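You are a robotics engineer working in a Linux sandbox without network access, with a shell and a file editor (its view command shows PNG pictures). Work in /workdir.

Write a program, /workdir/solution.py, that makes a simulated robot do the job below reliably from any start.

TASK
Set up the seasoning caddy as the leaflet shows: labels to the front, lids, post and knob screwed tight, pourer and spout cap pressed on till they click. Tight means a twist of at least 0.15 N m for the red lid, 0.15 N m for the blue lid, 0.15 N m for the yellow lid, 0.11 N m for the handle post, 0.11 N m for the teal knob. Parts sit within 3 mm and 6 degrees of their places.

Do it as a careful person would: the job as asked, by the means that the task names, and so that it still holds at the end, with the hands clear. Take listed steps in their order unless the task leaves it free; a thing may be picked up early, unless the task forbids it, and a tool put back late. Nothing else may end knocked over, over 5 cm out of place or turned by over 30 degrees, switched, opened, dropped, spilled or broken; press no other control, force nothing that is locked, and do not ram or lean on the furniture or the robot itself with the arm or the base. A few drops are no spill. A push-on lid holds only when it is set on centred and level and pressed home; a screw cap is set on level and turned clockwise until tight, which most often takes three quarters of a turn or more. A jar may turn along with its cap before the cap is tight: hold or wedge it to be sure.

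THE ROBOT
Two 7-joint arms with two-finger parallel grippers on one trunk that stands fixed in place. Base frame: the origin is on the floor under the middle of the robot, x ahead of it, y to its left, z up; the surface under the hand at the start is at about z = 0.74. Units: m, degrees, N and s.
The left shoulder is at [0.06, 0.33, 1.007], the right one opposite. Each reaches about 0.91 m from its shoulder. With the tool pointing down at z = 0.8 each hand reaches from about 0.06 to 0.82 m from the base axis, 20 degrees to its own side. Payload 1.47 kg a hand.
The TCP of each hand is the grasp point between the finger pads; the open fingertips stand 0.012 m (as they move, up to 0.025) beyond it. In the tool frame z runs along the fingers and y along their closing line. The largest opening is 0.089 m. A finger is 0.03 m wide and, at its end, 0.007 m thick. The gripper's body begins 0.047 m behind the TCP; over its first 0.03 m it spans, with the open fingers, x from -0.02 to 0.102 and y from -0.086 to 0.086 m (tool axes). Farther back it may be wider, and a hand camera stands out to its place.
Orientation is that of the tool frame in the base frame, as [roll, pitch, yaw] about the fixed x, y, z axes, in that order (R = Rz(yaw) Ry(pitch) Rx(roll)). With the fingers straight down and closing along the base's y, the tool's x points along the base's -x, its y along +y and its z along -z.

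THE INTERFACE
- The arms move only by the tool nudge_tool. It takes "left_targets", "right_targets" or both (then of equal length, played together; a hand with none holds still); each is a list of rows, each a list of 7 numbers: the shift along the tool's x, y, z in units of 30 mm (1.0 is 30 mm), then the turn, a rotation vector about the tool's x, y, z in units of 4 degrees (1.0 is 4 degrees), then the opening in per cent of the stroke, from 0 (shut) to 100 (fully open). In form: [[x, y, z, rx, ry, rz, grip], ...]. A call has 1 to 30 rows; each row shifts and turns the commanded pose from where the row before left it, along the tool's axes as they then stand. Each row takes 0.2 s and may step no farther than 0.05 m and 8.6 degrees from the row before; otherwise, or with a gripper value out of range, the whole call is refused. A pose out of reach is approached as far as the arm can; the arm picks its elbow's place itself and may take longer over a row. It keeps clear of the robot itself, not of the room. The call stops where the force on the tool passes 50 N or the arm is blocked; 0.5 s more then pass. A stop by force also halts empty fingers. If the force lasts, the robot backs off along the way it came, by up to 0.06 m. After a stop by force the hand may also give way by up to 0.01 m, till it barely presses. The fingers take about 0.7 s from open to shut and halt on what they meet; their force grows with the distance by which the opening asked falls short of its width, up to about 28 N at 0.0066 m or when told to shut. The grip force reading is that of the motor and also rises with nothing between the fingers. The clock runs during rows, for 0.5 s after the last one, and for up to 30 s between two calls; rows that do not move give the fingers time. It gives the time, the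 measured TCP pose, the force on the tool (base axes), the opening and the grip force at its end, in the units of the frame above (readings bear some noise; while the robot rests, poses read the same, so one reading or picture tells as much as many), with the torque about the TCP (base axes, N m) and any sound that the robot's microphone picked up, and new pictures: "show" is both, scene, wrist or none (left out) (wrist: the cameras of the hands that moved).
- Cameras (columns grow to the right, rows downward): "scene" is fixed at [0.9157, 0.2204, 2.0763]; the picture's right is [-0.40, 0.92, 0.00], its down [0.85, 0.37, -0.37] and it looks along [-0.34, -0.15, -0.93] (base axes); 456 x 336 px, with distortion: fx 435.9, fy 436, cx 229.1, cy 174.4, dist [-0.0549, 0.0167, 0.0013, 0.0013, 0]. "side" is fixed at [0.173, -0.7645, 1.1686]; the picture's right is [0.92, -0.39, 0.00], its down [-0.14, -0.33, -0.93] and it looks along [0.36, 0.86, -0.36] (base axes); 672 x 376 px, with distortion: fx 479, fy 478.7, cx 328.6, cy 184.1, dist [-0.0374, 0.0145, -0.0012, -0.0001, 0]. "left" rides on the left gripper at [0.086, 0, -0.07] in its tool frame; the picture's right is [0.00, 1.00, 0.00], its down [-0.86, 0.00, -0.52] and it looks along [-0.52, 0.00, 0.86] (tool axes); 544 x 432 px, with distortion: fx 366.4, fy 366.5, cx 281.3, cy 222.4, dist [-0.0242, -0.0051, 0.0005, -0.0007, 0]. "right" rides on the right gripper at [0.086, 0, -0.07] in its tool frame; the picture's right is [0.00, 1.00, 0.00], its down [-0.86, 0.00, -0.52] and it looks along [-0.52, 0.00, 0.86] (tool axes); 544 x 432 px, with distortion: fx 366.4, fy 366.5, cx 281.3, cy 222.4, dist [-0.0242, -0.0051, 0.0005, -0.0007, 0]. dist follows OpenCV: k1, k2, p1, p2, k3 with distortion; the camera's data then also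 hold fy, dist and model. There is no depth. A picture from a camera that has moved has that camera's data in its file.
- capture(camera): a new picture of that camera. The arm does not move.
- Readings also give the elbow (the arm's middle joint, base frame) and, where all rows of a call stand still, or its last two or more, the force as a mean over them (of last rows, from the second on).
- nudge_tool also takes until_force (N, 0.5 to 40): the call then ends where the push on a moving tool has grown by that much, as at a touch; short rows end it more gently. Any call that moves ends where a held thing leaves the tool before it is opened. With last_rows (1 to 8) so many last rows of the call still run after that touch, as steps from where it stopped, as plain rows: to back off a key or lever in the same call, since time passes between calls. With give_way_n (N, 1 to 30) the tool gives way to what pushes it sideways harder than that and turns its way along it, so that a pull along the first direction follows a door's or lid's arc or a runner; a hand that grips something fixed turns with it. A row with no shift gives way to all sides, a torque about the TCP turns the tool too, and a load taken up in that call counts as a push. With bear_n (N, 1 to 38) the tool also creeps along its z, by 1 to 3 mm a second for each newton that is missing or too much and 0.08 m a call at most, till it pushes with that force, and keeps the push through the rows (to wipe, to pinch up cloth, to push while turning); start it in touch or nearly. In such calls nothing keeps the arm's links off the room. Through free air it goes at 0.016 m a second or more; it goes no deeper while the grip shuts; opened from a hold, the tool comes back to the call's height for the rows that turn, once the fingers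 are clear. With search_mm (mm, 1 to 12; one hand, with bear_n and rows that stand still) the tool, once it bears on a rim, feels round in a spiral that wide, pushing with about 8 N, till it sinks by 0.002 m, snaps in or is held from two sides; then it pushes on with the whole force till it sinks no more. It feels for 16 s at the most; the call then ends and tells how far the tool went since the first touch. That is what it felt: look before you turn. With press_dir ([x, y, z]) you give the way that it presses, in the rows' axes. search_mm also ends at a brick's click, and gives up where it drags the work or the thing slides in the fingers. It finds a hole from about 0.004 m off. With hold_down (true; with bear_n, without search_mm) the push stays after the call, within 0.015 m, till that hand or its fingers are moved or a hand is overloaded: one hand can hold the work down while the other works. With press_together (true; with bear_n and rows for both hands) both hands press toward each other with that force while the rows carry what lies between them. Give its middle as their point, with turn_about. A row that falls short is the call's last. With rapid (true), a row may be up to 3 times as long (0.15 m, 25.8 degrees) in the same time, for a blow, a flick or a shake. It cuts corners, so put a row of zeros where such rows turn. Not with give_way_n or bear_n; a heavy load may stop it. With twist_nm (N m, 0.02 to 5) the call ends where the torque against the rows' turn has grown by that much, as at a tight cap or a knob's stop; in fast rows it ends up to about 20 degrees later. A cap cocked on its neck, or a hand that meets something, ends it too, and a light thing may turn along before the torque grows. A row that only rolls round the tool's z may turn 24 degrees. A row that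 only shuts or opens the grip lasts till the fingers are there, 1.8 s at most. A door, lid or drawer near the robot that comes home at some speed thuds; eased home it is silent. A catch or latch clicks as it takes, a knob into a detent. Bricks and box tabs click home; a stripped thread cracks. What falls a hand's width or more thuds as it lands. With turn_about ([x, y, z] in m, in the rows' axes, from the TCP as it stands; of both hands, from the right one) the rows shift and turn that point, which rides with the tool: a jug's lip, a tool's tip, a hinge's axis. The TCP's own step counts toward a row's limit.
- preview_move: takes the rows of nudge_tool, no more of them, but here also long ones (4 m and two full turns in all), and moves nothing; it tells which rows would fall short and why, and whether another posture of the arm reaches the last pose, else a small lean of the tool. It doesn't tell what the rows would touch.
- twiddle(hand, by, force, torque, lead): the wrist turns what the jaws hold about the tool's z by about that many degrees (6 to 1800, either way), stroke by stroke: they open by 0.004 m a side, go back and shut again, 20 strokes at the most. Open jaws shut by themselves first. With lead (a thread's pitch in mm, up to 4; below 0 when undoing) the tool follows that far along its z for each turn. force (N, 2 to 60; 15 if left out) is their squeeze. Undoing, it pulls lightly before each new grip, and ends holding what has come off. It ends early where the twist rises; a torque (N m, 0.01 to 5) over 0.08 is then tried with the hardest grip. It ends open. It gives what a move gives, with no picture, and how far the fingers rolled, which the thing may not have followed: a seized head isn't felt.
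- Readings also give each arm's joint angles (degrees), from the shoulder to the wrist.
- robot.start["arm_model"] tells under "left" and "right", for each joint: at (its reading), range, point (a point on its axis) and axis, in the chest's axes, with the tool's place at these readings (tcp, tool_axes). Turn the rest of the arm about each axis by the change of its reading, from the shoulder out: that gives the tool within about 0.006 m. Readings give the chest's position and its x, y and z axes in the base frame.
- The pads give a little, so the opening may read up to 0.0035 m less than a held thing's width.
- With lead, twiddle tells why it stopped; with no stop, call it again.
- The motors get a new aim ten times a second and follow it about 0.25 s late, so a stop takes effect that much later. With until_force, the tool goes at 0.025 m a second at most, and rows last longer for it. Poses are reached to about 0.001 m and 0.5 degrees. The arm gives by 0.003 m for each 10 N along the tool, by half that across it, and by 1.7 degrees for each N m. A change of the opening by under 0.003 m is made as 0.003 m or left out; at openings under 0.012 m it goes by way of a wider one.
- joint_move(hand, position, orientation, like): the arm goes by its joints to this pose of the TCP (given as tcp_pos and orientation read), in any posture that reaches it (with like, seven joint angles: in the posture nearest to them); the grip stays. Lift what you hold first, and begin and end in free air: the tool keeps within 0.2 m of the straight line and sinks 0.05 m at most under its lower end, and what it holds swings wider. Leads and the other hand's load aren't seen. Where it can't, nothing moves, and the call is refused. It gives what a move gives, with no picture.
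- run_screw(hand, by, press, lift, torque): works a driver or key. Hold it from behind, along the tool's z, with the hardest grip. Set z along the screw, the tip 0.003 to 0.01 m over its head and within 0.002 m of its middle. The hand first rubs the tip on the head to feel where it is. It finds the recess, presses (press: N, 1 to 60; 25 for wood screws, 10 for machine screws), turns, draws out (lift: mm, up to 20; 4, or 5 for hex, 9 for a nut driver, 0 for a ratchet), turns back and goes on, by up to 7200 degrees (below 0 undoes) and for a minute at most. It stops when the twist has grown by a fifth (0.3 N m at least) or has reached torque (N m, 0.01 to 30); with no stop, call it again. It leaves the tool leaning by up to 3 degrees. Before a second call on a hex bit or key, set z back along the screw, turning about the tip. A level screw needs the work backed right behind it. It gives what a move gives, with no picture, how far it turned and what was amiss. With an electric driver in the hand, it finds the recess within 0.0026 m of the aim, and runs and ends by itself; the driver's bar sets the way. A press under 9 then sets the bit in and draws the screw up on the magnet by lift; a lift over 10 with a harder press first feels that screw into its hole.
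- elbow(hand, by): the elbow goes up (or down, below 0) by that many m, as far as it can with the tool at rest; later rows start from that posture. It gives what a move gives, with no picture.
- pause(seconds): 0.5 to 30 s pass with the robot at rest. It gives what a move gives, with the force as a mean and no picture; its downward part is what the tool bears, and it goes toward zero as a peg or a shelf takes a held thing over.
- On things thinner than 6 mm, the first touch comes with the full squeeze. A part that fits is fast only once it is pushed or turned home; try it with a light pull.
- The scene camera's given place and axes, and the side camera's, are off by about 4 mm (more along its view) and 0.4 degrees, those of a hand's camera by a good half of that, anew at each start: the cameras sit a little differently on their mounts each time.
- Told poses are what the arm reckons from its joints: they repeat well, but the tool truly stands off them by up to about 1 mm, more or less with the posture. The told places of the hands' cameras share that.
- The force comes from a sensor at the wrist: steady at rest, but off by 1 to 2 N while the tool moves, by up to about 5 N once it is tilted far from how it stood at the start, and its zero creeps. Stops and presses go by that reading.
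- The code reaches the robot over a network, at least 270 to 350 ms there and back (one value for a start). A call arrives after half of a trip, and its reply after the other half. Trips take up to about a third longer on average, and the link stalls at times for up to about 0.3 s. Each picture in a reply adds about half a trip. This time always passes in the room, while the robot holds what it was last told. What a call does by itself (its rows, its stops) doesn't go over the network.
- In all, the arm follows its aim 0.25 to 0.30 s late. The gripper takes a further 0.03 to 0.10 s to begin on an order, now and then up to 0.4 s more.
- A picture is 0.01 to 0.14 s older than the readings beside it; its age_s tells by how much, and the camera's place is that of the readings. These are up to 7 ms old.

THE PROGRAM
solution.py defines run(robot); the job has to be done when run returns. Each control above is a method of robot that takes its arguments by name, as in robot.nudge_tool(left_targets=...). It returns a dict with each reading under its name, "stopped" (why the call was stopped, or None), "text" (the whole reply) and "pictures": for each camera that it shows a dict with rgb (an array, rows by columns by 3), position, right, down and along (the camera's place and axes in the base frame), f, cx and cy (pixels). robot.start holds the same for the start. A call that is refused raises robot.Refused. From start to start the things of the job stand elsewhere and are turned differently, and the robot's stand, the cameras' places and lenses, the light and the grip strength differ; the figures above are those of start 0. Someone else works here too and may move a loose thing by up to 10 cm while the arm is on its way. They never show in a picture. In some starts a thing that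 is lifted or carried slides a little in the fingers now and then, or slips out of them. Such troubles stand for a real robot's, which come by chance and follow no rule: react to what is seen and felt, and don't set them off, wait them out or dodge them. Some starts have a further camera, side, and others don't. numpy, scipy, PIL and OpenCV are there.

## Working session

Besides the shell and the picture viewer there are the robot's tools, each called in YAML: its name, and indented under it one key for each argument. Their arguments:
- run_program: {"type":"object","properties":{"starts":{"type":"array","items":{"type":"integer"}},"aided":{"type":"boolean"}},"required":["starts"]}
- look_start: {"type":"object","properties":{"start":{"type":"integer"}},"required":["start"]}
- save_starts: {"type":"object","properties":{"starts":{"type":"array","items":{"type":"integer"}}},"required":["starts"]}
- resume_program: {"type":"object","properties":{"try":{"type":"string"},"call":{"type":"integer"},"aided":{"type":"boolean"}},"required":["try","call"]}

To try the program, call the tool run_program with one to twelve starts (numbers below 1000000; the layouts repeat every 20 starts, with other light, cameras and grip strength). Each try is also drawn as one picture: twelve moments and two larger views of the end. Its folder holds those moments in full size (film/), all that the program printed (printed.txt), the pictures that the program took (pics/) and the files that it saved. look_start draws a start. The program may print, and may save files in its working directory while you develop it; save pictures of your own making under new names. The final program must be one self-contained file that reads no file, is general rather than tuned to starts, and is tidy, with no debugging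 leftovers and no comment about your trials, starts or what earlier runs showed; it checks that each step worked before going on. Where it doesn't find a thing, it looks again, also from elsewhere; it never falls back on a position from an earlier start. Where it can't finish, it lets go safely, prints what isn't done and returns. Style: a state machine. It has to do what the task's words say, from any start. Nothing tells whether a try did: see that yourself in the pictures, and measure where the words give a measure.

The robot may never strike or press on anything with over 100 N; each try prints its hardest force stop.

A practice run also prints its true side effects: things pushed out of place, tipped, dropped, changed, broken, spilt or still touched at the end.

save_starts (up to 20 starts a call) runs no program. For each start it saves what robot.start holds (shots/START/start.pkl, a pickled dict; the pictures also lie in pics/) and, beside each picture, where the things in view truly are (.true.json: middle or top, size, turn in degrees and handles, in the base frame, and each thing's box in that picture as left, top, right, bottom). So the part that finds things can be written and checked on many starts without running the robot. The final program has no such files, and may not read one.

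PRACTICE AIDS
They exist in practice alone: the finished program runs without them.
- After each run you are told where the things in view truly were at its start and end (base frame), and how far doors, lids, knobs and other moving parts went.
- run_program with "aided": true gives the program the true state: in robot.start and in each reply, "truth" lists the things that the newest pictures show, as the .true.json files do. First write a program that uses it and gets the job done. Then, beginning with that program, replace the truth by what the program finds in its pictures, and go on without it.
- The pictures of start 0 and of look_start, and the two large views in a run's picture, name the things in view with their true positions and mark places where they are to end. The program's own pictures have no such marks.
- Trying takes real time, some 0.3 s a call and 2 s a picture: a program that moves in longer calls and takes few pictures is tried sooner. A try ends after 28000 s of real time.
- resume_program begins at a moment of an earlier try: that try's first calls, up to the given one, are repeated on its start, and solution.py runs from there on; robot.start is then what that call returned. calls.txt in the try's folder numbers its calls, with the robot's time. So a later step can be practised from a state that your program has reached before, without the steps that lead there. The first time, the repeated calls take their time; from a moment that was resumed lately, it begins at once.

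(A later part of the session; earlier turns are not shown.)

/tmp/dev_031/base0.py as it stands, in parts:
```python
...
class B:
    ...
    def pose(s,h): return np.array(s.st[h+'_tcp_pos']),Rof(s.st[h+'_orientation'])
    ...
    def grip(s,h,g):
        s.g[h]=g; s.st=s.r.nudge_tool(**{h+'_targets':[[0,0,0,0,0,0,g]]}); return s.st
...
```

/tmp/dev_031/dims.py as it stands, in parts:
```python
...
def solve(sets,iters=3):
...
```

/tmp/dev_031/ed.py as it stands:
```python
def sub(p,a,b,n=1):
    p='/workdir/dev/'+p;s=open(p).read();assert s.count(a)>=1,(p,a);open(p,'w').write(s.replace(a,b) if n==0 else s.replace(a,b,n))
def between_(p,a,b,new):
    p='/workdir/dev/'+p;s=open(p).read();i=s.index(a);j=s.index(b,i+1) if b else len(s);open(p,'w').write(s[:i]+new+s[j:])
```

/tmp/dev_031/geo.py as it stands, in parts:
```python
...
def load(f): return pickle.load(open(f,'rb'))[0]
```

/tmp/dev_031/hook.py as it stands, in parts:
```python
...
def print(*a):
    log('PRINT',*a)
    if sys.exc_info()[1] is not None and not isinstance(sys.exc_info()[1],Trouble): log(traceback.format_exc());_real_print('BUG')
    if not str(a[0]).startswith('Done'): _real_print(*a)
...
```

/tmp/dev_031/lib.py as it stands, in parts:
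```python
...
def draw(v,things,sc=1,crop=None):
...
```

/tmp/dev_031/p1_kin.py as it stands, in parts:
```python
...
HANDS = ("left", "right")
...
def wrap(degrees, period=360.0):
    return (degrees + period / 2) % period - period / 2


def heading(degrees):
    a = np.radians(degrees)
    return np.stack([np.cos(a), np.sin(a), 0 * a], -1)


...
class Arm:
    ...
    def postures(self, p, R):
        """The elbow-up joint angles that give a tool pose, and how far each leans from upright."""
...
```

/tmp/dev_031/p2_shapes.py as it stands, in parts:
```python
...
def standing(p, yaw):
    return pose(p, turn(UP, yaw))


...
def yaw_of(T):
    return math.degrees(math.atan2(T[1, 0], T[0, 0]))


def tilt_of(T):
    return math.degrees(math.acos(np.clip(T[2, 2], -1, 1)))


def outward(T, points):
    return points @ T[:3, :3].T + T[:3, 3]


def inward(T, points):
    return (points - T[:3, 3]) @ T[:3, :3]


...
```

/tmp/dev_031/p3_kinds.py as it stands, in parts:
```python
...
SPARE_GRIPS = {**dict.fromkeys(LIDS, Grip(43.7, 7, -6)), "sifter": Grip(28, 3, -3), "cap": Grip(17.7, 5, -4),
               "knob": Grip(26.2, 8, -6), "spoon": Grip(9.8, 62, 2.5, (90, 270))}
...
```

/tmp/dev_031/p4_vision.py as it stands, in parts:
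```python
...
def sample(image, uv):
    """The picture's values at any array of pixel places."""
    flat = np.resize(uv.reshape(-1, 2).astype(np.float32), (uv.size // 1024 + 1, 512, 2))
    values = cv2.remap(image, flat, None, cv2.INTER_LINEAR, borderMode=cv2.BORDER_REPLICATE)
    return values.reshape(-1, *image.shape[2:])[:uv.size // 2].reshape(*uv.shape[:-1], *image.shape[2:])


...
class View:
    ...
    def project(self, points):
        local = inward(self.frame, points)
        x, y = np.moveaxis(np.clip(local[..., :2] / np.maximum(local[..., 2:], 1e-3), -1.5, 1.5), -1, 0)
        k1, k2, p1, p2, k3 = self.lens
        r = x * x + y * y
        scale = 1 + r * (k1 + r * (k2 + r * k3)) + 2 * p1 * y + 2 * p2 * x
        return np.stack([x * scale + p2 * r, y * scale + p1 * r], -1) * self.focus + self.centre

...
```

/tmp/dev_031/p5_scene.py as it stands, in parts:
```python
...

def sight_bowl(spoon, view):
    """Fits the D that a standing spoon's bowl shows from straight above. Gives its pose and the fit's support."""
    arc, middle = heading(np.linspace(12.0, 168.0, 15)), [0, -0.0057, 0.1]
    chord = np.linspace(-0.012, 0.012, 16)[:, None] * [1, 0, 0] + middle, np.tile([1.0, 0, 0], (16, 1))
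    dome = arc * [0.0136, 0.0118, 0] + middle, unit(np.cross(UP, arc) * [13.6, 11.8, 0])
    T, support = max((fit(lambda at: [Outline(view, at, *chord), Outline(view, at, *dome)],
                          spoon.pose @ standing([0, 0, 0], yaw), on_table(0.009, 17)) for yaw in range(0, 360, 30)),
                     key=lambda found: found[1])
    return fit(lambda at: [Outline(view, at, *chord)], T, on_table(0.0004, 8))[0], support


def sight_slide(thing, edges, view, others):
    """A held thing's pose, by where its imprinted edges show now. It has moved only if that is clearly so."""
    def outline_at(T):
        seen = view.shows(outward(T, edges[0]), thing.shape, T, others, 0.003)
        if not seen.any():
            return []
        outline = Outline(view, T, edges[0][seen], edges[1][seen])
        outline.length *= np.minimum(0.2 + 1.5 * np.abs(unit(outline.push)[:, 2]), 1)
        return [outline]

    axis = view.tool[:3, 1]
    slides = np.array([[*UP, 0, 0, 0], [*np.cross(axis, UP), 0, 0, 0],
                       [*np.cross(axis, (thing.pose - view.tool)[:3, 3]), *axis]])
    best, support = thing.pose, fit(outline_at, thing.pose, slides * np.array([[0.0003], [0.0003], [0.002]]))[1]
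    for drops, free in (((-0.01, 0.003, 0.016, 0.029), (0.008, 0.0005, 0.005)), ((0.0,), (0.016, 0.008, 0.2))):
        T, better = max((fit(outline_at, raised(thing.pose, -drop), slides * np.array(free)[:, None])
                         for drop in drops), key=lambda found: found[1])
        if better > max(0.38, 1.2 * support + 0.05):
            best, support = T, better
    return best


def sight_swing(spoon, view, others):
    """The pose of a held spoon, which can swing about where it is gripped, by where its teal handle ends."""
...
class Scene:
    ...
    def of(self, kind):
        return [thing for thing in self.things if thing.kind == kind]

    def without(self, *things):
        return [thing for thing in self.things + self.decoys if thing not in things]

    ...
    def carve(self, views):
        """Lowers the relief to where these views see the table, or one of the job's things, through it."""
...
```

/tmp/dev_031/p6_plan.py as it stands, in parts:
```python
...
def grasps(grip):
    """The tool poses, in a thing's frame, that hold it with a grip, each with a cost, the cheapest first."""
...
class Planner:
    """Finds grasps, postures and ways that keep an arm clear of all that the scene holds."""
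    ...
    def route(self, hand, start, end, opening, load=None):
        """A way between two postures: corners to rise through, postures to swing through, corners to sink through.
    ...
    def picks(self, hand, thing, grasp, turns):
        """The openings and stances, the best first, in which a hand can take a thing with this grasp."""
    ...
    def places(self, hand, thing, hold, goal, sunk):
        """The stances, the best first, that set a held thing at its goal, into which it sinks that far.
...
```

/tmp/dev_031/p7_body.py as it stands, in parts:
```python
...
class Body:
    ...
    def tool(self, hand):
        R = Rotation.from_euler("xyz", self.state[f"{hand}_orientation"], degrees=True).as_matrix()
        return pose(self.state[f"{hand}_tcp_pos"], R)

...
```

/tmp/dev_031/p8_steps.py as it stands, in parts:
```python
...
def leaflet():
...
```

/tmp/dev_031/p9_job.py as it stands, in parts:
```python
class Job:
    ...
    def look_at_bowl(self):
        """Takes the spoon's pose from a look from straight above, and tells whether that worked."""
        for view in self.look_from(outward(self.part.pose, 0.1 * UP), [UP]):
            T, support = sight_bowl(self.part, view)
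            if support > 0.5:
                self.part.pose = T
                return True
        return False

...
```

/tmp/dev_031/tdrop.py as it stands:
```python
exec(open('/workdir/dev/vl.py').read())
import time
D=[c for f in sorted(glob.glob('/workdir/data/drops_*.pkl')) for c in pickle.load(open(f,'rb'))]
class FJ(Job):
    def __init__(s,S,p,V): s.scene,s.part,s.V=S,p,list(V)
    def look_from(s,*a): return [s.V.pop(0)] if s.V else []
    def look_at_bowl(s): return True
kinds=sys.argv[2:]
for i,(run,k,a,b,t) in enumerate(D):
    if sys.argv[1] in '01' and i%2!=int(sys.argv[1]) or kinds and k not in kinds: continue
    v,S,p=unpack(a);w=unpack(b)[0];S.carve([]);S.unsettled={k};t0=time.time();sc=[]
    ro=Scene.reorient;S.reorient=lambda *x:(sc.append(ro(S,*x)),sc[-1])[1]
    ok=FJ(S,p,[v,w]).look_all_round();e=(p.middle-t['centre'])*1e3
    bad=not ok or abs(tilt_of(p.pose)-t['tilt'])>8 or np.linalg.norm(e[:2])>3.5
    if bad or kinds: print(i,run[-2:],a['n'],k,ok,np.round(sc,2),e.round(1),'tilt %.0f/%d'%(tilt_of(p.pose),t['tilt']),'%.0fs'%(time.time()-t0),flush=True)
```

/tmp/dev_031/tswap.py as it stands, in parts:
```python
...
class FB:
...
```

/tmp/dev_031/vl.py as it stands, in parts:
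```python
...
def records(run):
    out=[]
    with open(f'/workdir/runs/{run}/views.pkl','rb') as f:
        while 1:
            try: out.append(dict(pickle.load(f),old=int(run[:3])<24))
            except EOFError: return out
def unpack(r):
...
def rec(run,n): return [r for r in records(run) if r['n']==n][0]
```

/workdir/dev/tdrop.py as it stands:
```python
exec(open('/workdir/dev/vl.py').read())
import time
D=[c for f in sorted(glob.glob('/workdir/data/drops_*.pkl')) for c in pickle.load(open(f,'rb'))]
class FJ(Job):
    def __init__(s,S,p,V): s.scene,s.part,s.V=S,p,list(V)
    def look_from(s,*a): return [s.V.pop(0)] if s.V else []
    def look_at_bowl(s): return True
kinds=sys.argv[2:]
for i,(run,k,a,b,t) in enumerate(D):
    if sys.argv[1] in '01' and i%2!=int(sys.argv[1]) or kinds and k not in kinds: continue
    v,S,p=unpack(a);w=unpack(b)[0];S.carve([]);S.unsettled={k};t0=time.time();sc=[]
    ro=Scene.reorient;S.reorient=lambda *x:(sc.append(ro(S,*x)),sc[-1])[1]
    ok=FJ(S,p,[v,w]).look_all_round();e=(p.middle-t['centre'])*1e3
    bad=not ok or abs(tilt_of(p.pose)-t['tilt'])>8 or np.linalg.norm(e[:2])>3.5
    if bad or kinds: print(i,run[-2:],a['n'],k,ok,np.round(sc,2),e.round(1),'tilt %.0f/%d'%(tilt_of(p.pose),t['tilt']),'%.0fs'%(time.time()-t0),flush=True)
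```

```bash
cd /workdir; n=$(grep -n "Done: knob" runs/032_start108/log.txt | cut -d: -f1); tail -n +$n runs/032_start108/log.txt | grep -v "MISS" | cut -c1-160 | head -64
```

```text
 478   1350 PRINT Done: knob on the post.
 478   1350 choose  left
 478   1350 inspect spoon left
 486   1365 plan spoon left
 486   1365 approach spoon right tilt 0 yaw 150 q [   2.  -40.    3.  160.    2.   59. -147.]
 490   1373     refit spoon 0.56 shown 0.14 moved [ 0. -0.] err [-1.   0.4 -0.2] tilt 0.0/0.0 dyaw 0.1
 492   1376     refit spoon 0.60 shown 0.17 moved [0.1 0. ] err [-0.9  0.4 -0.2] tilt 0.0/0.0 dyaw 0.1
 492   1376     refit spoon 0.60 shown 0.17 moved [-0.  0.] err [-1.   0.4 -0.2] tilt 0.0/0.0 dyaw 0.1
 494   1381     nudge_tool {'until_force': 4.0}  [] z 0.8601 op 0.0456 F [-0.  0.  0.] Mz 0.03
 494   1381 grasp spoon right
 498   1387     hold off 1.1 x 0.4 z 115.3 err [-0.6  0.3  0.5] tilt 0.6/0.0 dyaw 0.1
 498   1387 carry spoon right
 503   1400 seat spoon right tilt 1 yaw 172 q [  44.   21.    5.   93.   -2.   65. -123.]
 504   1402     hold off 0.6 x 0.8 z 115.3 err [-0.5 -0.2  0. ] tilt 0.6/1.0 dyaw 0.1
 504   1402     refit caddy 0.67 shown 0.75 moved [-0.3  0.2] err [-0.8 -0.7 -0.3] tilt 0.0/0.0 dyaw -0.2
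 506   1409     nudge_tool {'until_force': 5}  [] z 0.8853 op 0.0275 F [-1. -0.  4.] Mz 0.04
 506   1409 settle spoon right
 509   1414 check spoon right
 514   1423     refit caddy 0.74 shown 0.70 moved [-0.8  0.5] err [-1.7 -0.2 -0.3] tilt 0.0/0.0 dyaw -0.2
 514   1423 PRINT The spoon sits the wrong way, so it is taken out again.
 514   1423 choose spoon right
 514   1423 inspect spoon right
 514   1423 plan spoon right
 514   1423 approach spoon left tilt 10 yaw 168 q [  34.   -8.   -1.  133.   -5.   45. -157.]
 522   1438     refit caddy 0.63 shown 0.74 moved [ 1.6 -0.2] err [-0.1 -0.4 -0.3] tilt 0.0/0.0 dyaw -0.1
 522   1438     refit spoon 0.64 shown 0.16 moved [0.8 0.5] err [ 0.1 -0.3 -0.2] tilt 0.0/1.0 dyaw -4.4
 524   1442     refit caddy 0.61 shown 0.72 moved [-0.   0.2] err [-0.1 -0.2 -0.3] tilt 0.0/0.0 dyaw -0.0
 524   1442     refit spoon 0.61 shown 0.18 moved [-0.1  0.3] err [ 0.  -0.  -0.2] tilt 0.0/1.0 dyaw -4.4
 524   1442     refit spoon 0.62 shown 0.18 moved [ 0.5 -0.1] err [ 0.5 -0.1 -0.2] tilt 0.0/1.0 dyaw -4.4
 526   1447     nudge_tool {'until_force': 4.0}  [] z 0.8868 op 0.0451 F [ 0. -1.  1.] Mz 0.01
 526   1447 grasp spoon left
 530   1453     hold off 0.6 x 18.1 z 115.6 err [-0.1 -0.3 -0. ] tilt 0.5/1.0 dyaw -3.4
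 530   1453 carry spoon left
 533   1460 seat spoon left tilt 10 yaw 172 q [  26.   -8.    7.  132.   -5.   47. -152.]
 534   1461     hold off 0.1 x 18.2 z 115.6 err [-0.2 -0.4  0. ] tilt 0.2/0.0 dyaw -3.8
 534   1461     refit caddy 0.61 shown 0.73 moved [-0.   0.2] err [-0.1  0.  -0.3] tilt 0.0/0.0 dyaw -0.0
 536   1469     nudge_tool {'until_force': 5} stopped in row 24 (left hand): the force on the tool changed by as muc [] z 0.8866 op 0.0275 F [ 0. -0.  1.] Mz 0.
 536   1469 settle spoon left
 538   1472 check spoon left
 543   1481     refit caddy 0.76 shown 0.78 moved [-0.6 -0.5] err [-0.7 -0.4 -0.3] tilt 0.0/0.0 dyaw -0.1
 543   1481 PRINT Trouble in 'check': the spoon isn't on the caddy
 543   1481 recover spoon left
 544   1483 choose spoon left
 544   1483 search spoon left
 557   1503     refit caddy 0.67 shown 1.54 moved [ 0.6 -0.3] err [-0.1 -0.7 -0.3] tilt 0.0/0.0 dyaw -0.2
 557   1503 choose spoon left
 557   1503 search spoon left
 607   1591     refit caddy 0.59 shown 1.76 moved [0.  0.6] err [-0.1 -0.1 -0.3] tilt 0.0/0.0 dyaw -0.5
 607   1591 choose spoon left
 607   1591 search spoon left
 657   1694     refit caddy 0.58 shown 3.54 moved [ 0.5 -0.7] err [ 0.4 -0.8 -0.3] tilt 0.0/0.0 dyaw -0.1
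 657   1694 choose spoon left
 657   1694 search spoon left
 703   1786     refit caddy 0.63 shown 1.13 moved [-0.1 -0.2] err [ 0.4 -1.  -0.3] tilt 0.0/0.0 dyaw -0.2
 703   1786 choose spoon left
 703   1786 search spoon left
 749   1883     joint_move {}  ['miss 9'] z 1.0688 op 0.0888 F [-0.  1.  0.] Mz 0.05
 755   1893     refit caddy 0.62 shown 3.40 moved [-0.3  0.1] err [ 0.1 -0.9 -0.3] tilt 0.0/0.0 dyaw -0.3
 755   1893 choose spoon left
 755   1893 search spoon left
 805   1998     refit caddy 0.59 shown 1.77 moved [-0.2  0.3] err [-0.1 -0.6 -0.3] tilt 0.0/0.0 dyaw -0.4
 805   1998 choose spoon left
 805   1998 search spoon left
 855   2103     refit caddy 0.59 shown 3.57 moved [ 0.5 -0.2] err [ 0.4 -0.8 -0.3] tilt 0.0/0.0 dyaw -0.1
```

```bash
cd /workdir; export OMP_NUM_THREADS=1 OPENBLAS_NUM_THREADS=1; cat dev/vl.py; cat > dev/t2.py <<'E'
exec(open('/workdir/dev/vl.py').read())
ims=[]
for run,n in (('032_start108',514),('032_start108',543)):
    r=rec(run,n);v,S,p=unpack(r);print(r['state'],v.eye,[ (t['centre'],t['yaw'],t['tilt']) for t in r['truth'] if t['kind']=='spoon'])
    T,s=sight_bowl(p,v);print(s,yaw_of(T),yaw_of(p.pose),T[:3,3]-p.pose[:3,3])
    c=v.project(outward(p.pose,[0,0,.1]));im=np.clip(v.image,0,255).astype(np.uint8)
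    im=cv2.resize(cv2.getRectSubPix(im,(160,160),(float(c[0]),float(c[1]))),None,fx=4,fy=4,interpolation=cv2.INTER_CUBIC)
    arc, middle = heading(np.linspace(12.0, 168.0, 15)), [0, -0.0057, 0.1]
    for u in v.project(outward(T,np.vstack([np.linspace(-0.012, 0.012, 16)[:, None] * [1, 0, 0] + middle,arc * [0.0136, 0.0118, 0] + middle]))):
        u=(u-c+80)*4-.5;cv2.circle(im,(int(u[0]),int(u[1])),1,(255,0,255),-1)
    ims.append(im)
cv2.imwrite('/workdir/pics/m.png',np.hstack(ims)[...,::-1])
E
python3 dev/t2.py
```

```text
exec(open('/workdir/dev/lib.py').read())
class Cam: pass
def records(run):
    out=[]
    with open(f'/workdir/runs/{run}/views.pkl','rb') as f:
        while 1:
            try: out.append(dict(pickle.load(f),old=int(run[:3])<24))
            except EOFError: return out
def unpack(r):
    c=Cam();c.mount,c.hue=r['snap']['cams'][r['hand']]
    if r.get('old'): c.mount=pose([-.00105,0,0])@c.mount
    p=dict(r['picture']);p['rgb']=cv2.imdecode(p['rgb'],1)
    v=View(p,r['tool'],r['opening'],c);s=r['snap'];S=Scene.__new__(Scene);S.decoys,S.lost,S.doubts,S.unsettled=[],[],[],set()
    S.front,S.wall,S.relief=s['front'],s['wall'],s['relief'].astype(int)
    S.things=[Thing(t[0],t[1]) for t in s['things']]
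    for t,x in zip(S.things,s['things']): t.base=None if x[2] is None else S.things[x[2]];t.inspected,t.bars,t.sights,t.label_hue,t.mouth=x[3:]
    part=None if r['part'] is None else S.things[r['part']]
    if r['hold'] is not None: part.pose=r['tool']@r['hold']
    return v,S,part
def rec(run,n): return [r for r in records(run) if r['n']==n][0]
check [0.45 0.1  1.07] [([0.45, 0.098, 0.827], -98.0, 1)]
0.5390464608458202 -98.96198640118345 -98.1652284896452 [ 0. -0.  0.]
check [0.45 0.1  1.07] [([0.451, 0.099, 0.827], -94.0, 2)]
0.5509907814570771 -97.86210744573495 -98.02212244287182 [0. 0. 0.]
```

View /workdir/pics/m.png

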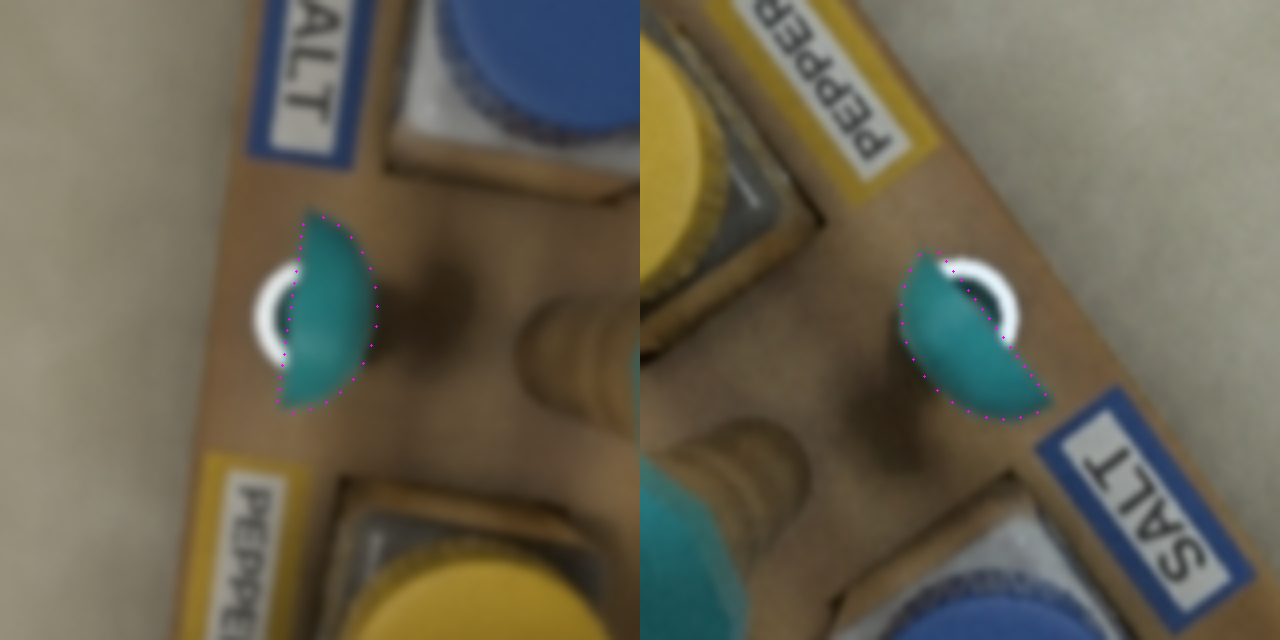

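```bash
cd /workdir; export OMP_NUM_THREADS=1 OPENBLAS_NUM_THREADS=1; sed -n 1,135p dev/p4_vision.py
```

```text
TINT = np.array([[1, -1, 0], [0, -1, 1], [1 / 3, 1 / 3, 1 / 3]], np.float32)
CAMERA_PLACE = np.array([0.086, 0, -0.07])
# Straight pieces of a wide open finger's outline as the camera sees it, in mm along the tool's axes.
FINGER_OUTLINE = np.array([[(11.0, 44.4, 11.15), (-9.0, 44.4, 11.15)], [(-14.95, 44.4, 7.0), (-14.95, 44.4, -9.0)],
                           [(13.95, 48.0, 11.75), (13.95, 51.5, 11.75)], [(13.95, 52.45, 11.0), (13.95, 52.45, -1.0)],
                           [(13.95, 53.4, -7.0), (13.95, 53.4, -16.0)]])


def sample(image, uv):
    """The picture's values at any array of pixel places."""
    flat = np.resize(uv.reshape(-1, 2).astype(np.float32), (uv.size // 1024 + 1, 512, 2))
    values = cv2.remap(image, flat, None, cv2.INTER_LINEAR, borderMode=cv2.BORDER_REPLICATE)
    return values.reshape(-1, *image.shape[2:])[:uv.size // 2].reshape(*uv.shape[:-1], *image.shape[2:])


def table_in(image, hue, widths):
    """The table's hue in a picture, sought from a guess, with a coarse map of tints and of where it shows."""
    small = cv2.resize(np.log(image + 8) @ TINT.T, None, fx=0.125, fy=0.125, interpolation=cv2.INTER_AREA)
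    rough = np.abs(small[..., 2] - cv2.medianBlur(small[..., 2], 5))
    for width in widths:
        weight = np.exp(-np.sum((small[..., :2] - hue) ** 2, axis=2) / (2 * width ** 2) - (rough / 0.04) ** 2)
        weight = np.float32(weight * (small[..., 2] > 3.9) + 1e-9)
        hue = np.average(small[..., :2].reshape(-1, 2), axis=0, weights=weight.ravel())
    return hue, small, weight


def tints(image, hue):
    """Redness, blueness and brightness of each pixel against the table round it, on a log scale."""
    _, small, weight = table_in(image, hue, (0.03,))
    table = np.r_[hue, np.average(small[..., 2], weights=weight)]
    for blur, amount in ((10, [0.02, 0.02, 1e-3]), (3, [0.3, 0.3, 0.02])):
        table = (cv2.GaussianBlur(weight[..., None] * small, (0, 0), blur) + amount * table) / (
            cv2.GaussianBlur(weight, (0, 0), blur)[..., None] + amount)
    return np.log(image + 8) @ TINT.T - cv2.resize(np.float32(table), image.shape[1::-1])


def likeness(tint, colour):
    """How well tints fit a colour, from 0 to 1; cameras differ in how strong they make it."""
    hue, (darkest, brightest) = np.array(COLOURS[colour][:2], np.float32), COLOURS[colour][2:]
    strength = np.clip(tint[..., :2] @ hue / (hue @ hue + 1e-9), 0.55, 1.4)
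    spread = 0.03 + 0.12 * np.linalg.norm(hue)
    off = np.maximum(np.maximum(darkest - tint[..., 2], tint[..., 2] - brightest), 0) / 0.15
    like = np.exp(-0.5 * (np.sum((tint[..., :2] - strength[..., None] * hue) ** 2, axis=-1) / spread ** 2 + off ** 2))
    return like if colour == "table" else like * (1 - likeness(tint, "table"))


def twisted(T, twist):
    """A pose shifted, and turned about its own origin, along the base's axes."""
    return pose(T[:3, 3] + twist[:3], Rotation.from_rotvec(twist[3:]).as_matrix() @ T[:3, :3])


def aimed(eye, target, yaw):
    """A tool pose, turned as near to `yaw` as it can be, whose camera sees a target from this place."""
    R = pointing_down(yaw)
    ray, wanted = R @ unit([-0.42, 0, 1]), unit(target - eye)
    axis = unit(np.cross(ray, wanted))
    R = turn(axis, angle_about(axis, ray, wanted)) @ R
    return pose(eye - R @ CAMERA_PLACE, R)


def told_mount(picture, tool):
    axes = Rotation.from_matrix(np.array([picture["right"], picture["down"], picture["along"]]).T)
    return np.linalg.solve(tool, pose(picture["position"], axes.as_matrix()))


class Camera:
    """What is known of a hand's camera: its mount on the tool, and the hue that it gives the table."""

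    def __init__(self, picture, tool):
        self.mount, self.hue = told_mount(picture, tool), np.array([0.07, -0.16])

    def calibrate(self, views):
        """Takes both from views over the table with the fingers wide open, and gives these views anew."""
        told = np.array([told_mount(view.picture, view.tool) for view in views])
        self.mount = pose(told[:, :3, 3].mean(axis=0), Rotation.from_matrix(told[:, :3, :3]).mean().as_matrix())
        self.hue = np.median([table_in(view.image, self.hue, (0.08, 0.05, 0.03, 0.03))[0] for view in views], axis=0)
        view = View(views[0].picture, pose(), views[0].opening, self)
        view.image = np.mean([view.image for view in views], axis=0)
        ends = np.vstack([FINGER_OUTLINE, FINGER_OUTLINE * [1, -1, 1]]) / 1000
        points = np.linspace(ends[:, 0], ends[:, 1], 10).reshape(-1, 3)
        tangents = np.tile(unit(ends[:, 1] - ends[:, 0]), (10, 1))
        free = np.diag([0.008, 0.006, 0.008, 0.004, 0.004, 0.004])
        seen_at, support = fit(lambda T: [Outline(view, T, points, tangents)], pose(), free)
        if support > 0.5:
            self.mount = np.linalg.solve(seen_at, self.mount)
        return [View(view.picture, view.tool, view.opening, self) for view in views]


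class View:
    """A picture of a hand's camera, with the tool's pose and the fingers' opening."""

    def __init__(self, picture, tool, opening, camera):
        self.picture, self.tool, self.opening = picture, tool, opening
        self.frame = tool @ camera.mount
        self.eye = self.frame[:3, 3]
        self.focus = np.array([picture["f"], picture.get("fy", picture["f"])])
        self.centre = np.array([picture["cx"], picture["cy"]])
        self.lens = picture.get("dist", np.zeros(5))
        self.image = cv2.GaussianBlur(picture["rgb"].astype(np.float32), (0, 0), 0.7)
        self.size = np.array(self.image.shape[1::-1])
        self.tint = tints(self.image, camera.hue)
        self.likeness = functools.lru_cache(maxsize=2)(functools.partial(likeness, self.tint))
        self.drawn = None, None

    def project(self, points):
        local = inward(self.frame, points)
        x, y = np.moveaxis(np.clip(local[..., :2] / np.maximum(local[..., 2:], 1e-3), -1.5, 1.5), -1, 0)
        k1, k2, p1, p2, k3 = self.lens
        r = x * x + y * y
        scale = 1 + r * (k1 + r * (k2 + r * k3)) + 2 * p1 * y + 2 * p2 * x
        return np.stack([x * scale + p2 * r, y * scale + p1 * r], -1) * self.focus + self.centre

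    def frames(self, uv, border=3):
        return ((uv > border) & (uv < self.size - 1 - border)).all(axis=-1)

    def depths(self, things):
        """For each pixel, the distance beyond which the fingers or one of these things hide everything."""
        state = [thing.pose.tobytes() for thing in things]
        if self.drawn[0] == state:
            return self.drawn[1]
        depth = np.full(self.size[::-1], np.inf, np.float32)
        self.drawn = state, depth
        parts = [(np.linalg.norm(wire - self.eye, axis=1).max(), wire)
                 for shape, T in [(gripper(self.opening), self.tool)] + [(t.shape, t.pose) for t in things]
                 for wire in (outward(T, prism.wire) for prism in shape.in_sight)]
        for far, wire in sorted(parts, key=lambda part: -part[0]):
            hull = cv2.convexHull(np.rint(self.project(wire)).astype(np.int32))
            cv2.fillConvexPoly(depth, hull, float(far))
            cv2.polylines(depth, [hull], True, float(far), 7)
        return depth

    def pixels(self, points):
        """Each point's row and column, and whether it is in the picture."""
```

```bash
cd /workdir; export OMP_NUM_THREADS=1 OPENBLAS_NUM_THREADS=1; cat > dev/bowlset.py <<'E'
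exec(open('/workdir/dev/vl.py').read())
out=[]
for d in sorted(glob.glob('/workdir/runs/0[23]*_start*')):
    run=os.path.basename(d)
    if int(run[:3])<24 or not os.path.exists(d+'/views.pkl'): continue
    try: R=records(run)
    except Exception as e: print(run,e);continue
    for r in R:
        if r['state'] in('inspect','check') and r['part'] is not None and r['snap']['things'][r['part']][0]=='spoon' and r['hold'] is None:
            T=r['snap']['things'][r['part']][1];eye=np.array(r['picture']['position']);t=[t for t in r['truth'] if t['kind']=='spoon']
            if T[2,2]>.9 and np.linalg.norm((eye-T[:3,3])[:2])<.02: out.append((run,r,t[0] if t else None))
pickle.dump(out,open('/workdir/data/bowls.pkl','wb'));print(len(out))
E
python3 dev/bowlset.py
```

```text
164
```

```bash
cd /workdir; export OMP_NUM_THREADS=1 OPENBLAS_NUM_THREADS=1; cat > dev/tbowl.py <<'E'
exec(open('/workdir/dev/vl.py').read())
B=pickle.load(open('/workdir/data/bowls.pkl','rb'))
def by_colour(spoon,view,mode):
    steps=np.arange(-0.028,0.028,0.00025)
    grid=np.stack(np.broadcast_arrays(steps[:,None],steps,0.1),-1)
    uv=view.project(outward(spoon.pose,grid))
    teal=-sample(view.tint,uv)[...,0] if mode==0 else sample(view.image,uv)@[-1,1,0]
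    if mode==2: teal=np.minimum(teal/np.percentile(teal,97),-sample(view.tint,uv)[...,0]/np.percentile(-sample(view.tint,uv)[...,0],97))
    patches=ndimage.label(teal>0.5*np.percentile(teal,97))[0]
    bowl=patches==np.bincount(patches[patches>0],minlength=1).argmax()
    pts=grid[bowl][:,:2];c=pts.mean(axis=0);w,V=np.linalg.eigh(np.cov(pts.T))
    found=[]
    for s in (1,-1):
        T=standing([*c,0],math.degrees(math.atan2(s*V[1,1],s*V[0,1])))@pose([0,0.0007,0])
        x,y,_=np.moveaxis(inward(T,grid),-1,0)
        D=(y>-0.0057)&(np.hypot(x/0.0136,(y+0.0057)/0.0118)<1)
        found.append((spoon.pose@T,(D&bowl).sum()/(D|bowl).sum()))
    found.sort(key=lambda f:-f[1])
    return found[0][0],found[0][1],found[1][1]
rows=[]
for run,r,t in B:
    v,S,p=unpack(r)
    if t is None: continue
    o=[]
    res=[sight_bowl(p,v)+(0,)]+[by_colour(p,v,m) for m in (0,1,2)]
    for T,s,s2 in res: o+= [wrap(yaw_of(T)-t['yaw']),s,s-s2,np.linalg.norm((outward(T,p.shape.middle)-t['centre'])[:2])*1e3]
    rows.append([r['state']=='check',t['tilt']]+o)
    if t['tilt']>10 or max(abs(o[0]),abs(o[4]),abs(o[8]))>2.5: print(run,r['n'],r['state'],t['tilt'],np.round(o,2))
R=np.array(rows);ok=R[:,1]<10
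for c in (0,1):
  for m in range(4):
    x=R[ok&(R[:,0]==c)][:,2+4*m:6+4*m];print('check' if c else 'block',m,len(x),'yaw rms %.2f max %.1f  support min %.2f med %.2f margin %.2f pos med %.1f max %.1f'%(np.sqrt((x[:,0]**2).mean()),abs(x[:,0]).max(),x[:,1].min(),np.median(x[:,1]),x[:,2].min(),np.median(x[:,3]),x[:,3].max()))
E
python3 dev/tbowl.py
```

```text
025_start30 504 check 90 [-89.52   0.48   0.48  19.24 -90.29   0.32   0.01  10.47  88.56   0.47   0.02  14.9   88.76   0.46   0.02  14.35]
025_start30 521 inspect 90 [177.2    0.44   0.44  25.98 -90.48   0.49   0.01  29.82  89.09   0.48   0.    30.25 -90.63   0.49   0.01  30.12]
025_start30 525 inspect 90 [-80.15   0.45   0.45  39.63 -90.58   0.49   0.01  29.89 -90.87   0.49   0.    30.49 -90.74   0.49   0.01  30.33]
025_start30 534 inspect 90 [ 94.27   0.38   0.38  38.02 -90.72   0.48   0.01  29.78 -91.05   0.47   0.    30.37 -90.81   0.48   0.01  30.16]
025_start30 550 inspect 90 [ -2.5    0.4    0.4   39.37 -90.71   0.6    0.01  35.66  89.02   0.59   0.01  35.94 -90.76   0.59   0.    35.87]
025_start30 554 inspect 90 [-80.74   0.39   0.39  44.07 -90.67   0.6    0.01  35.6   89.04   0.6    0.01  35.81  89.29   0.6    0.    35.72]
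025_start30 562 inspect 90 [ -2.3    0.44   0.44  23.51 -90.57   0.47   0.01  28.89 -90.99   0.47   0.    29.5  -90.78   0.48   0.01  29.28]
025_start30 729 inspect 90 [ -1.31   0.48   0.48  41.88 -90.67   0.61   0.    35.88  89.01   0.61   0.01  36.11  89.36   0.61   0.    36.07]
025_start30 733 inspect 90 [107.72   0.4    0.4   48.44 -90.65   0.62   0.    35.75  89.09   0.61   0.01  35.99 -90.6    0.61   0.    35.92]
025_start30 741 inspect 90 [-83.01   0.42   0.42  42.38 -90.93   0.45   0.    30.06  88.93   0.46   0.    30.94 -90.92   0.46   0.    30.73]
025_start30 962 inspect 90 [-2.07  0.47  0.47 42.91 89.07  0.61  0.   35.   88.87  0.61  0.01 35.27 89.18  0.61  0.   35.16]
025_start30 966 inspect 90 [-2.19  0.48  0.48 42.66 89.03  0.61  0.   35.24 88.79  0.61  0.01 35.46 89.1   0.61  0.01 35.38]
025_start30 974 inspect 90 [-80.22   0.37   0.37  45.96  89.13   0.64   0.01  36.77  88.91   0.64   0.01  37.    89.24   0.63   0.01  36.92]
025_start34 516 check 85 [  7.21   0.37   0.37  32.43 -99.2    0.42   0.03  27.92 -98.74   0.4    0.04  27.11 -98.82   0.41   0.03  27.44]
026_start12 567 check 111 [-62.64   0.41   0.41  55.16 -60.78   0.53   0.01  38.7  -60.87   0.52   0.01  38.46 -60.87   0.52   0.01  38.49]
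026_start2 554 check 89 [-38.82   0.32   0.32  61.78 -92.77   0.5    0.01  49.92 -93.34   0.5    0.01  49.65 -93.43   0.5    0.01  49.7 ]
026_start30 538 check 111 [ 19.39   0.38   0.38  51.4  119.8    0.53   0.    38.05 -61.19   0.54   0.    36.72 -61.07   0.53   0.    36.89]
026_start30 556 inspect 111 [-60.08   0.57   0.57  12.39 120.26   0.31   0.02  12.67 120.34   0.32   0.01  12.67 120.36   0.32   0.01  12.62]
026_start30 585 inspect 111 [-59.27   0.51   0.51   4.58 -59.4    0.3    0.01   5.42 -59.38   0.31   0.01   5.74 -59.33   0.3    0.01   5.65]
026_start30 607 inspect 111 [-51.01   0.3    0.3   28.36 120.36   0.38   0.01  19.5  120.31   0.38   0.    19.38 120.33   0.38   0.01  19.41]
026_start30 611 inspect 111 [-52.17   0.31   0.31  28.55 120.39   0.38   0.01  19.92 120.33   0.38   0.01  19.74 120.35   0.38   0.01  19.82]
026_start34 557 check 113 [-171.89    0.34    0.34   43.17   87.92    0.51    0.     31.51   87.79    0.49    0.     31.13   87.72    0.5     0.     31.21]
026_start34 574 inspect 113 [90.23  0.47  0.47  9.46 90.17  0.34  0.    6.67 89.96  0.34  0.    6.55 89.94  0.35  0.    6.55]
026_start34 578 inspect 113 [-90.38   0.49   0.49   1.09  90.04   0.35   0.     6.71  89.9    0.35   0.     6.53  89.91   0.35   0.     6.56]
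026_start35 551 check 90 [136.44   0.29   0.29  32.32 -89.74   0.43   0.01  29.58 -90.09   0.41   0.01  29.47 -90.07   0.42   0.01  29.48]
026_start35 569 inspect 90 [-100.55    0.32    0.32   39.67   94.07    0.49    0.     35.59   94.13    0.49    0.     35.87   94.09    0.49    0.     35.57]
026_start35 573 inspect 90 [-51.84   0.28   0.28  38.27  93.9    0.49   0.01  35.59  93.82   0.48   0.    35.84  93.91   0.49   0.    35.55]
026_start37 588 check 112 [-140.92    0.32    0.32   45.45   90.      0.5     0.     35.21   90.25    0.49    0.     34.76   90.18    0.5     0.     34.82]
026_start38 609 check 87 [-61.1    0.36   0.36  16.58  84.43   0.34   0.01   5.35  84.63   0.33   0.01   5.58  84.46   0.34   0.01   5.48]
026_start7 677 check 87 [ 22.65   0.27   0.27  50.26 -87.23   0.43   0.    31.2  -87.67   0.42   0.01  31.24 -87.53   0.42   0.01  31.16]
029_start43 525 inspect 110 [90.41  0.34  0.34 50.71 91.01  0.67  0.   41.06 91.04  0.62  0.   40.91 91.08  0.63  0.   40.92]
029_start43 529 inspect 110 [-132.1     0.27    0.27   52.69   90.98    0.63    0.     41.     90.95    0.59    0.     40.87   90.96    0.6     0.     40.88]
030_start63 817 check 89 [82.08  0.24  0.24 70.01 90.22  0.59  0.02 49.18 89.92  0.58  0.02 49.17 90.07  0.58  0.02 49.16]
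030_start67 897 check 4 [-90.21   0.4    0.4   14.66   0.44   0.91   0.21   3.06   0.31   0.88   0.18   3.24   0.39   0.89   0.19   3.23]
030_start68 937 check 89 [  2.87   0.29   0.29  71.3  -99.     0.47   0.02  47.4  -98.74   0.45   0.02  47.64 -98.77   0.45   0.02  47.61]
030_start79 1002 inspect 87 [ 94.7    0.54   0.54  13.54 -83.07   0.34   0.    18.56 -83.02   0.33   0.01  17.91 -82.98   0.33   0.01  18.09]
031_start83 530 check 4 [-70.33   0.29   0.29  12.88  -0.17   0.86   0.13   2.11  -0.54   0.8    0.12   2.71  -0.49   0.8    0.12   2.63]
031_start85 451 inspect 0 [-89.83   0.44   0.44  16.73   0.5    0.87   0.18   1.35  -0.05   0.89   0.2    1.54   0.47   0.88   0.18   1.37]
032_start104 698 inspect 108 [ -52.68    0.2     0.2    78.49 -100.49    0.54    0.     53.01 -100.56    0.53    0.     52.98 -100.4     0.53    0.     52.99]
032_start104 702 inspect 108 [ -71.14    0.21    0.21   80.05 -100.7     0.54    0.     52.87 -101.26    0.53    0.     52.83 -101.14    0.53    0.     52.84]
032_start108 543 check 2 [-3.86  0.55  0.55  1.79 -1.69  0.83  0.11  1.86 -1.02  0.85  0.13  1.69 -0.82  0.84  0.12  1.82]
032_start111 496 check 3 [-1.91  0.69  0.69  3.04 -2.74  0.88  0.18  3.1  -1.44  0.86  0.15  3.23 -2.19  0.85  0.16  3.24]
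block 0 76 yaw rms 10.32 max 89.8  support min 0.37 med 0.75 margin 0.37 pos med 0.8 max 16.7
block 1 76 yaw rms 0.71 max 1.7  support min 0.82 med 0.86 margin 0.12 pos med 0.8 max 5.1
block 2 76 yaw rms 0.44 max 1.2  support min 0.82 med 0.87 margin 0.12 pos med 0.9 max 5.1
block 3 76 yaw rms 0.43 max 1.0  support min 0.82 med 0.86 margin 0.13 pos med 0.8 max 5.1
check 0 51 yaw rms 16.04 max 90.2  support min 0.29 med 0.64 margin 0.29 pos med 0.6 max 14.7
check 1 51 yaw rms 0.62 max 2.7  support min 0.80 med 0.85 margin 0.10 pos med 0.7 max 3.1
check 2 51 yaw rms 0.43 max 1.4  support min 0.80 med 0.85 margin 0.10 pos med 0.8 max 3.2
check 3 51 yaw rms 0.55 max 2.2  support min 0.79 med 0.84 margin 0.10 pos med 0.8 max 3.2
```

```bash
cd /workdir; export OMP_NUM_THREADS=1 OPENBLAS_NUM_THREADS=1; cat > /tmp/e.py <<'E'
exec(open('/workdir/dev/ed.py').read())
between_('p5_scene.py','def sight_bowl(','def sight_slide(','''def sight_bowl(spoon, view):
    """Finds the teal D that a standing spoon's bowl shows from straight above. Gives its pose, or None."""
    steps = np.arange(-0.028, 0.028, 0.00025)
    points = np.stack(np.broadcast_arrays(steps[:, None], steps, 0.1), -1)
    teal = sample(view.image, view.project(outward(spoon.pose, points))) @ [-1, 1, 0]
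    patches = ndimage.label(teal > 0.5 * np.percentile(teal, 97))[0]
    if not patches.any():
        return None
    bowl = patches == np.bincount(patches[patches > 0]).argmax()

    def overlap(T):
        across, deep = np.moveaxis((inward(T, points)[..., :2] + [0, 0.0057]) / [0.0136, 0.0118], -1, 0)
        shown = (deep > 0) & (np.hypot(across, deep) < 1)
        return np.sum(shown & bowl) / np.sum(shown | bowl)

    middle, spread = points[bowl].mean(axis=0) * [1, 1, 0], np.cov(points[bowl].T, bias=True)
    yaw = math.degrees(math.atan2(2 * spread[0, 1], spread[0, 0] - spread[1, 1])) / 2
    T = max((standing(middle, yaw + by) @ pose([0, 0.0007, 0]) for by in (0, 180)), key=overlap)
    return spoon.pose @ T if overlap(T) > 0.72 else None


''')
sub('p9_job.py','''            T, support = sight_bowl(self.part, view)
            if support > 0.5:
''','''            T = sight_bowl(self.part, view)
            if T is not None:
''')
E
python3 /tmp/e.py; cat > dev/tbowl.py <<'E'
exec(open('/workdir/dev/vl.py').read())
e=[]
for run,r,t in pickle.load(open('/workdir/data/bowls.pkl','rb')):
    v,S,p=unpack(r);T=sight_bowl(p,v)
    if t is None: continue
    if (T is None)!=(t['tilt']>10): print('WRONG',run,r['n'])
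    if T is not None: e.append((wrap(yaw_of(T)-t['yaw']),np.linalg.norm((outward(T,p.shape.middle)-t['centre'])[:2])*1e3))
e=np.array(e);print(len(e),np.abs(e).max(axis=0),np.sqrt((e**2).mean(axis=0)))
E
python3 dev/tbowl.py
cat > dev/t3.py <<'E'
exec(open('/workdir/dev/tswap.py').read().split('kinds=sys.argv[2:];seen')[0])
run='032_start104';r=rec(run,616);v,S,p=unpack(r);S.carve([])
B=FB(pickle.load(open(f'/workdir/runs/{run}/start.pkl','rb')));P=Planner(B,S)
goal=S.of('caddy')[0].pose@leaflet()[-1].place
r2=rec(run,620)
for name,hold in(('before',r['hold']),('after',r2['hold'])):
    st=P.places('left',p,hold,goal,.028);print(name,hold[:3,3],[(round(s.cost,1),s.rise,s.q.round()) for s in st])
    q,l=B.arms['left'].postures(v.tool[:3,3],v.tool[:3,:3]);q=q[np.abs(q-[56,58,0,41,-6,73,32]).sum(1).argmin()];print(q)
    for s in st: print(P.route('left',q,s.q,.0275,(p,hold)) is not None)
p.pose=rec(run,610)['snap']['things'][r['part']][1]
for (cost,grasp) in grasps(p.grip)[:12]:
  for hand in HANDS:
    for o,pk in P.picks(hand,p,grasp,p.grip.turns):
        hold=np.linalg.solve(pk.tool,p.pose);pl=P.places(hand,p,hold,goal,.028)
        print('%.1f'%cost,hand,'%.1f'%pk.cost,pk.q.round(),[(round(s.cost,1),s.q.round(),yaw_of(np.linalg.solve(goal,s.tool@hold)).__round__(),bool(P.route(hand,pk.q,s.q,.0275,(p,hold)))) for s in pl[:1]])
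E
python3 dev/t3.py
```

```text
127 [1.44 5.08] [0.44 1.19]
before [-0.01 -0.    0.12] [(np.float64(0.4), 0.057999999999999996, array([   9.,   46.,   18.,   54.,   -9.,   91., -156.]))]
[54.56 57.96  2.96 40.08 -7.82 73.67 33.  ]
True
after [-0.01 -0.    0.12] [(np.float64(0.6), 0.057999999999999996, array([   9.,   50.,   18.,   48.,   -9.,   95., -156.]))]
[54.56 57.96  2.96 40.08 -7.82 73.67 33.  ]
False
0.0 right 0.1 [ -5.  -0.  13. 127.   0.  53.  32.] []
0.0 right 0.1 [  -5.   -1.   13.  127.    0.   53. -148.] []
1.5 right 0.1 [  -1.    6.    6.  117.    5.   65. -153.] []
1.5 right 0.2 [ 23.  -6. -13. 136. -10.  43.  42.] []
1.5 right 0.1 [ -1.   6.   6. 117.   5.  65.  27.] []
1.5 right 0.2 [  23.   -6.  -13.  136.  -10.   43. -138.] []
2.2 right 0.0 [  3.  -2.   5. 129.   0.  53.  33.] []
2.2 right 0.1 [  -9.    1.   16.  125.   -0.   54. -148.] []
2.2 right 0.0 [   3.   -2.    5.  129.    0.   53. -147.] []
2.2 right 0.1 [ -9.   1.  16. 125.  -0.  54.  32.] []
2.4 left 2.5 [ 57.  47.  -1.  62. -12.  54.  37.] [(np.float64(3.3), array([  13.,   49.,   -0.,   47.,   14.,   98., -136.]), 30, False)]
2.4 right 0.3 [ -16.   14.   20.  107.    5.   77. -153.] []
2.4 right 0.4 [ 22. -11. -11. 143. -25.  34.  55.] []
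2.4 left 2.5 [  57.   47.   -1.   62.  -12.   54. -142.] []
2.4 right 0.1 [ -4.  14.   7. 107.   8.  77.  25.] []
2.4 right 0.4 [  22.  -11.  -11.  143.  -25.   34. -125.] []
3.2 left 2.6 [ 55.  40.   4.  77. -29.  40.  51.] [(np.float64(3.6), array([   3.,   40.,    8.,   66.,   23.,   85., -114.]), 60, True)]
3.2 right 0.3 [ -19.   24.   23.   96.    5.   88. -152.] []
3.2 right 1.0 [ 53. -18. -40. 147. -57.  35.  81.] []
3.2 left 2.6 [  55.   40.    4.   77.  -29.   40. -129.] [(np.float64(3.6), array([ 3., 40.,  8., 66., 23., 85., 66.]), 60, True)]
3.2 right 0.1 [-2. 22.  3. 96. 11. 89. 22.] []
3.2 right 1.0 [ 53. -18. -40. 147. -57.  35. -99.] []
3.7 left 3.1 [56. 58.  0. 41. -6. 73. 32.] [(np.float64(0.5), array([   8.,   47.,   18.,   53.,   -9.,   91., -156.]), 0, True)]
3.7 right 0.1 [  -4.    8.    8.  115.    4.   66. -153.] []
3.7 right 0.2 [-12.  -9.  22. 137.  -4.  42.  37.] []
3.7 right 0.1 [   2.    4.    3.  120.    5.   65. -152.] []
3.7 right 0.5 [-41.  -7.  49. 134.  -0.  42.  33.] []
3.7 right 0.1 [  2.   4.   3. 119.   5.  65.  28.] []
3.7 right 0.5 [ -41.   -7.   49.  134.   -0.   42. -147.] []
```

```bash
cd /workdir; export OMP_NUM_THREADS=1 OPENBLAS_NUM_THREADS=1; cat > dev/t4.py <<'E'
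exec(open('/workdir/dev/tswap.py').read().split('kinds=sys.argv[2:];seen')[0])
run='032_start104';r=rec(run,616);v,S,p=unpack(r);S.carve([])
B=FB(pickle.load(open(f'/workdir/runs/{run}/start.pkl','rb')));P=Planner(B,S)
goal=S.of('caddy')[0].pose@leaflet()[-1].place
hold=rec(run,620)['hold'];st=P.places('left',p,hold,goal,.028);q=np.array([54.56,57.96,2.96,40.08,-7.82,73.67,33.])
print(P.route('left',q,B.homes['left'],.0275,(p,hold)) is not None,P.route('left',B.homes['left'],st[0].q,.0275,(p,hold)) is not None)
r=rec(run,718);v,S,p=unpack(r);p.grip=SPARE_GRIPS['spoon'];T=sight_swing(p,v,S.without(p));print(tilt_of(p.pose),tilt_of(T))
a=draw(v,[p]);p.pose=T;cv2.imwrite('/workdir/pics/m.png',np.hstack([a,draw(v,[p])])[...,::-1])
E
python3 dev/t4.py
```

```text
True False
108.0 2.2969224011156433
```

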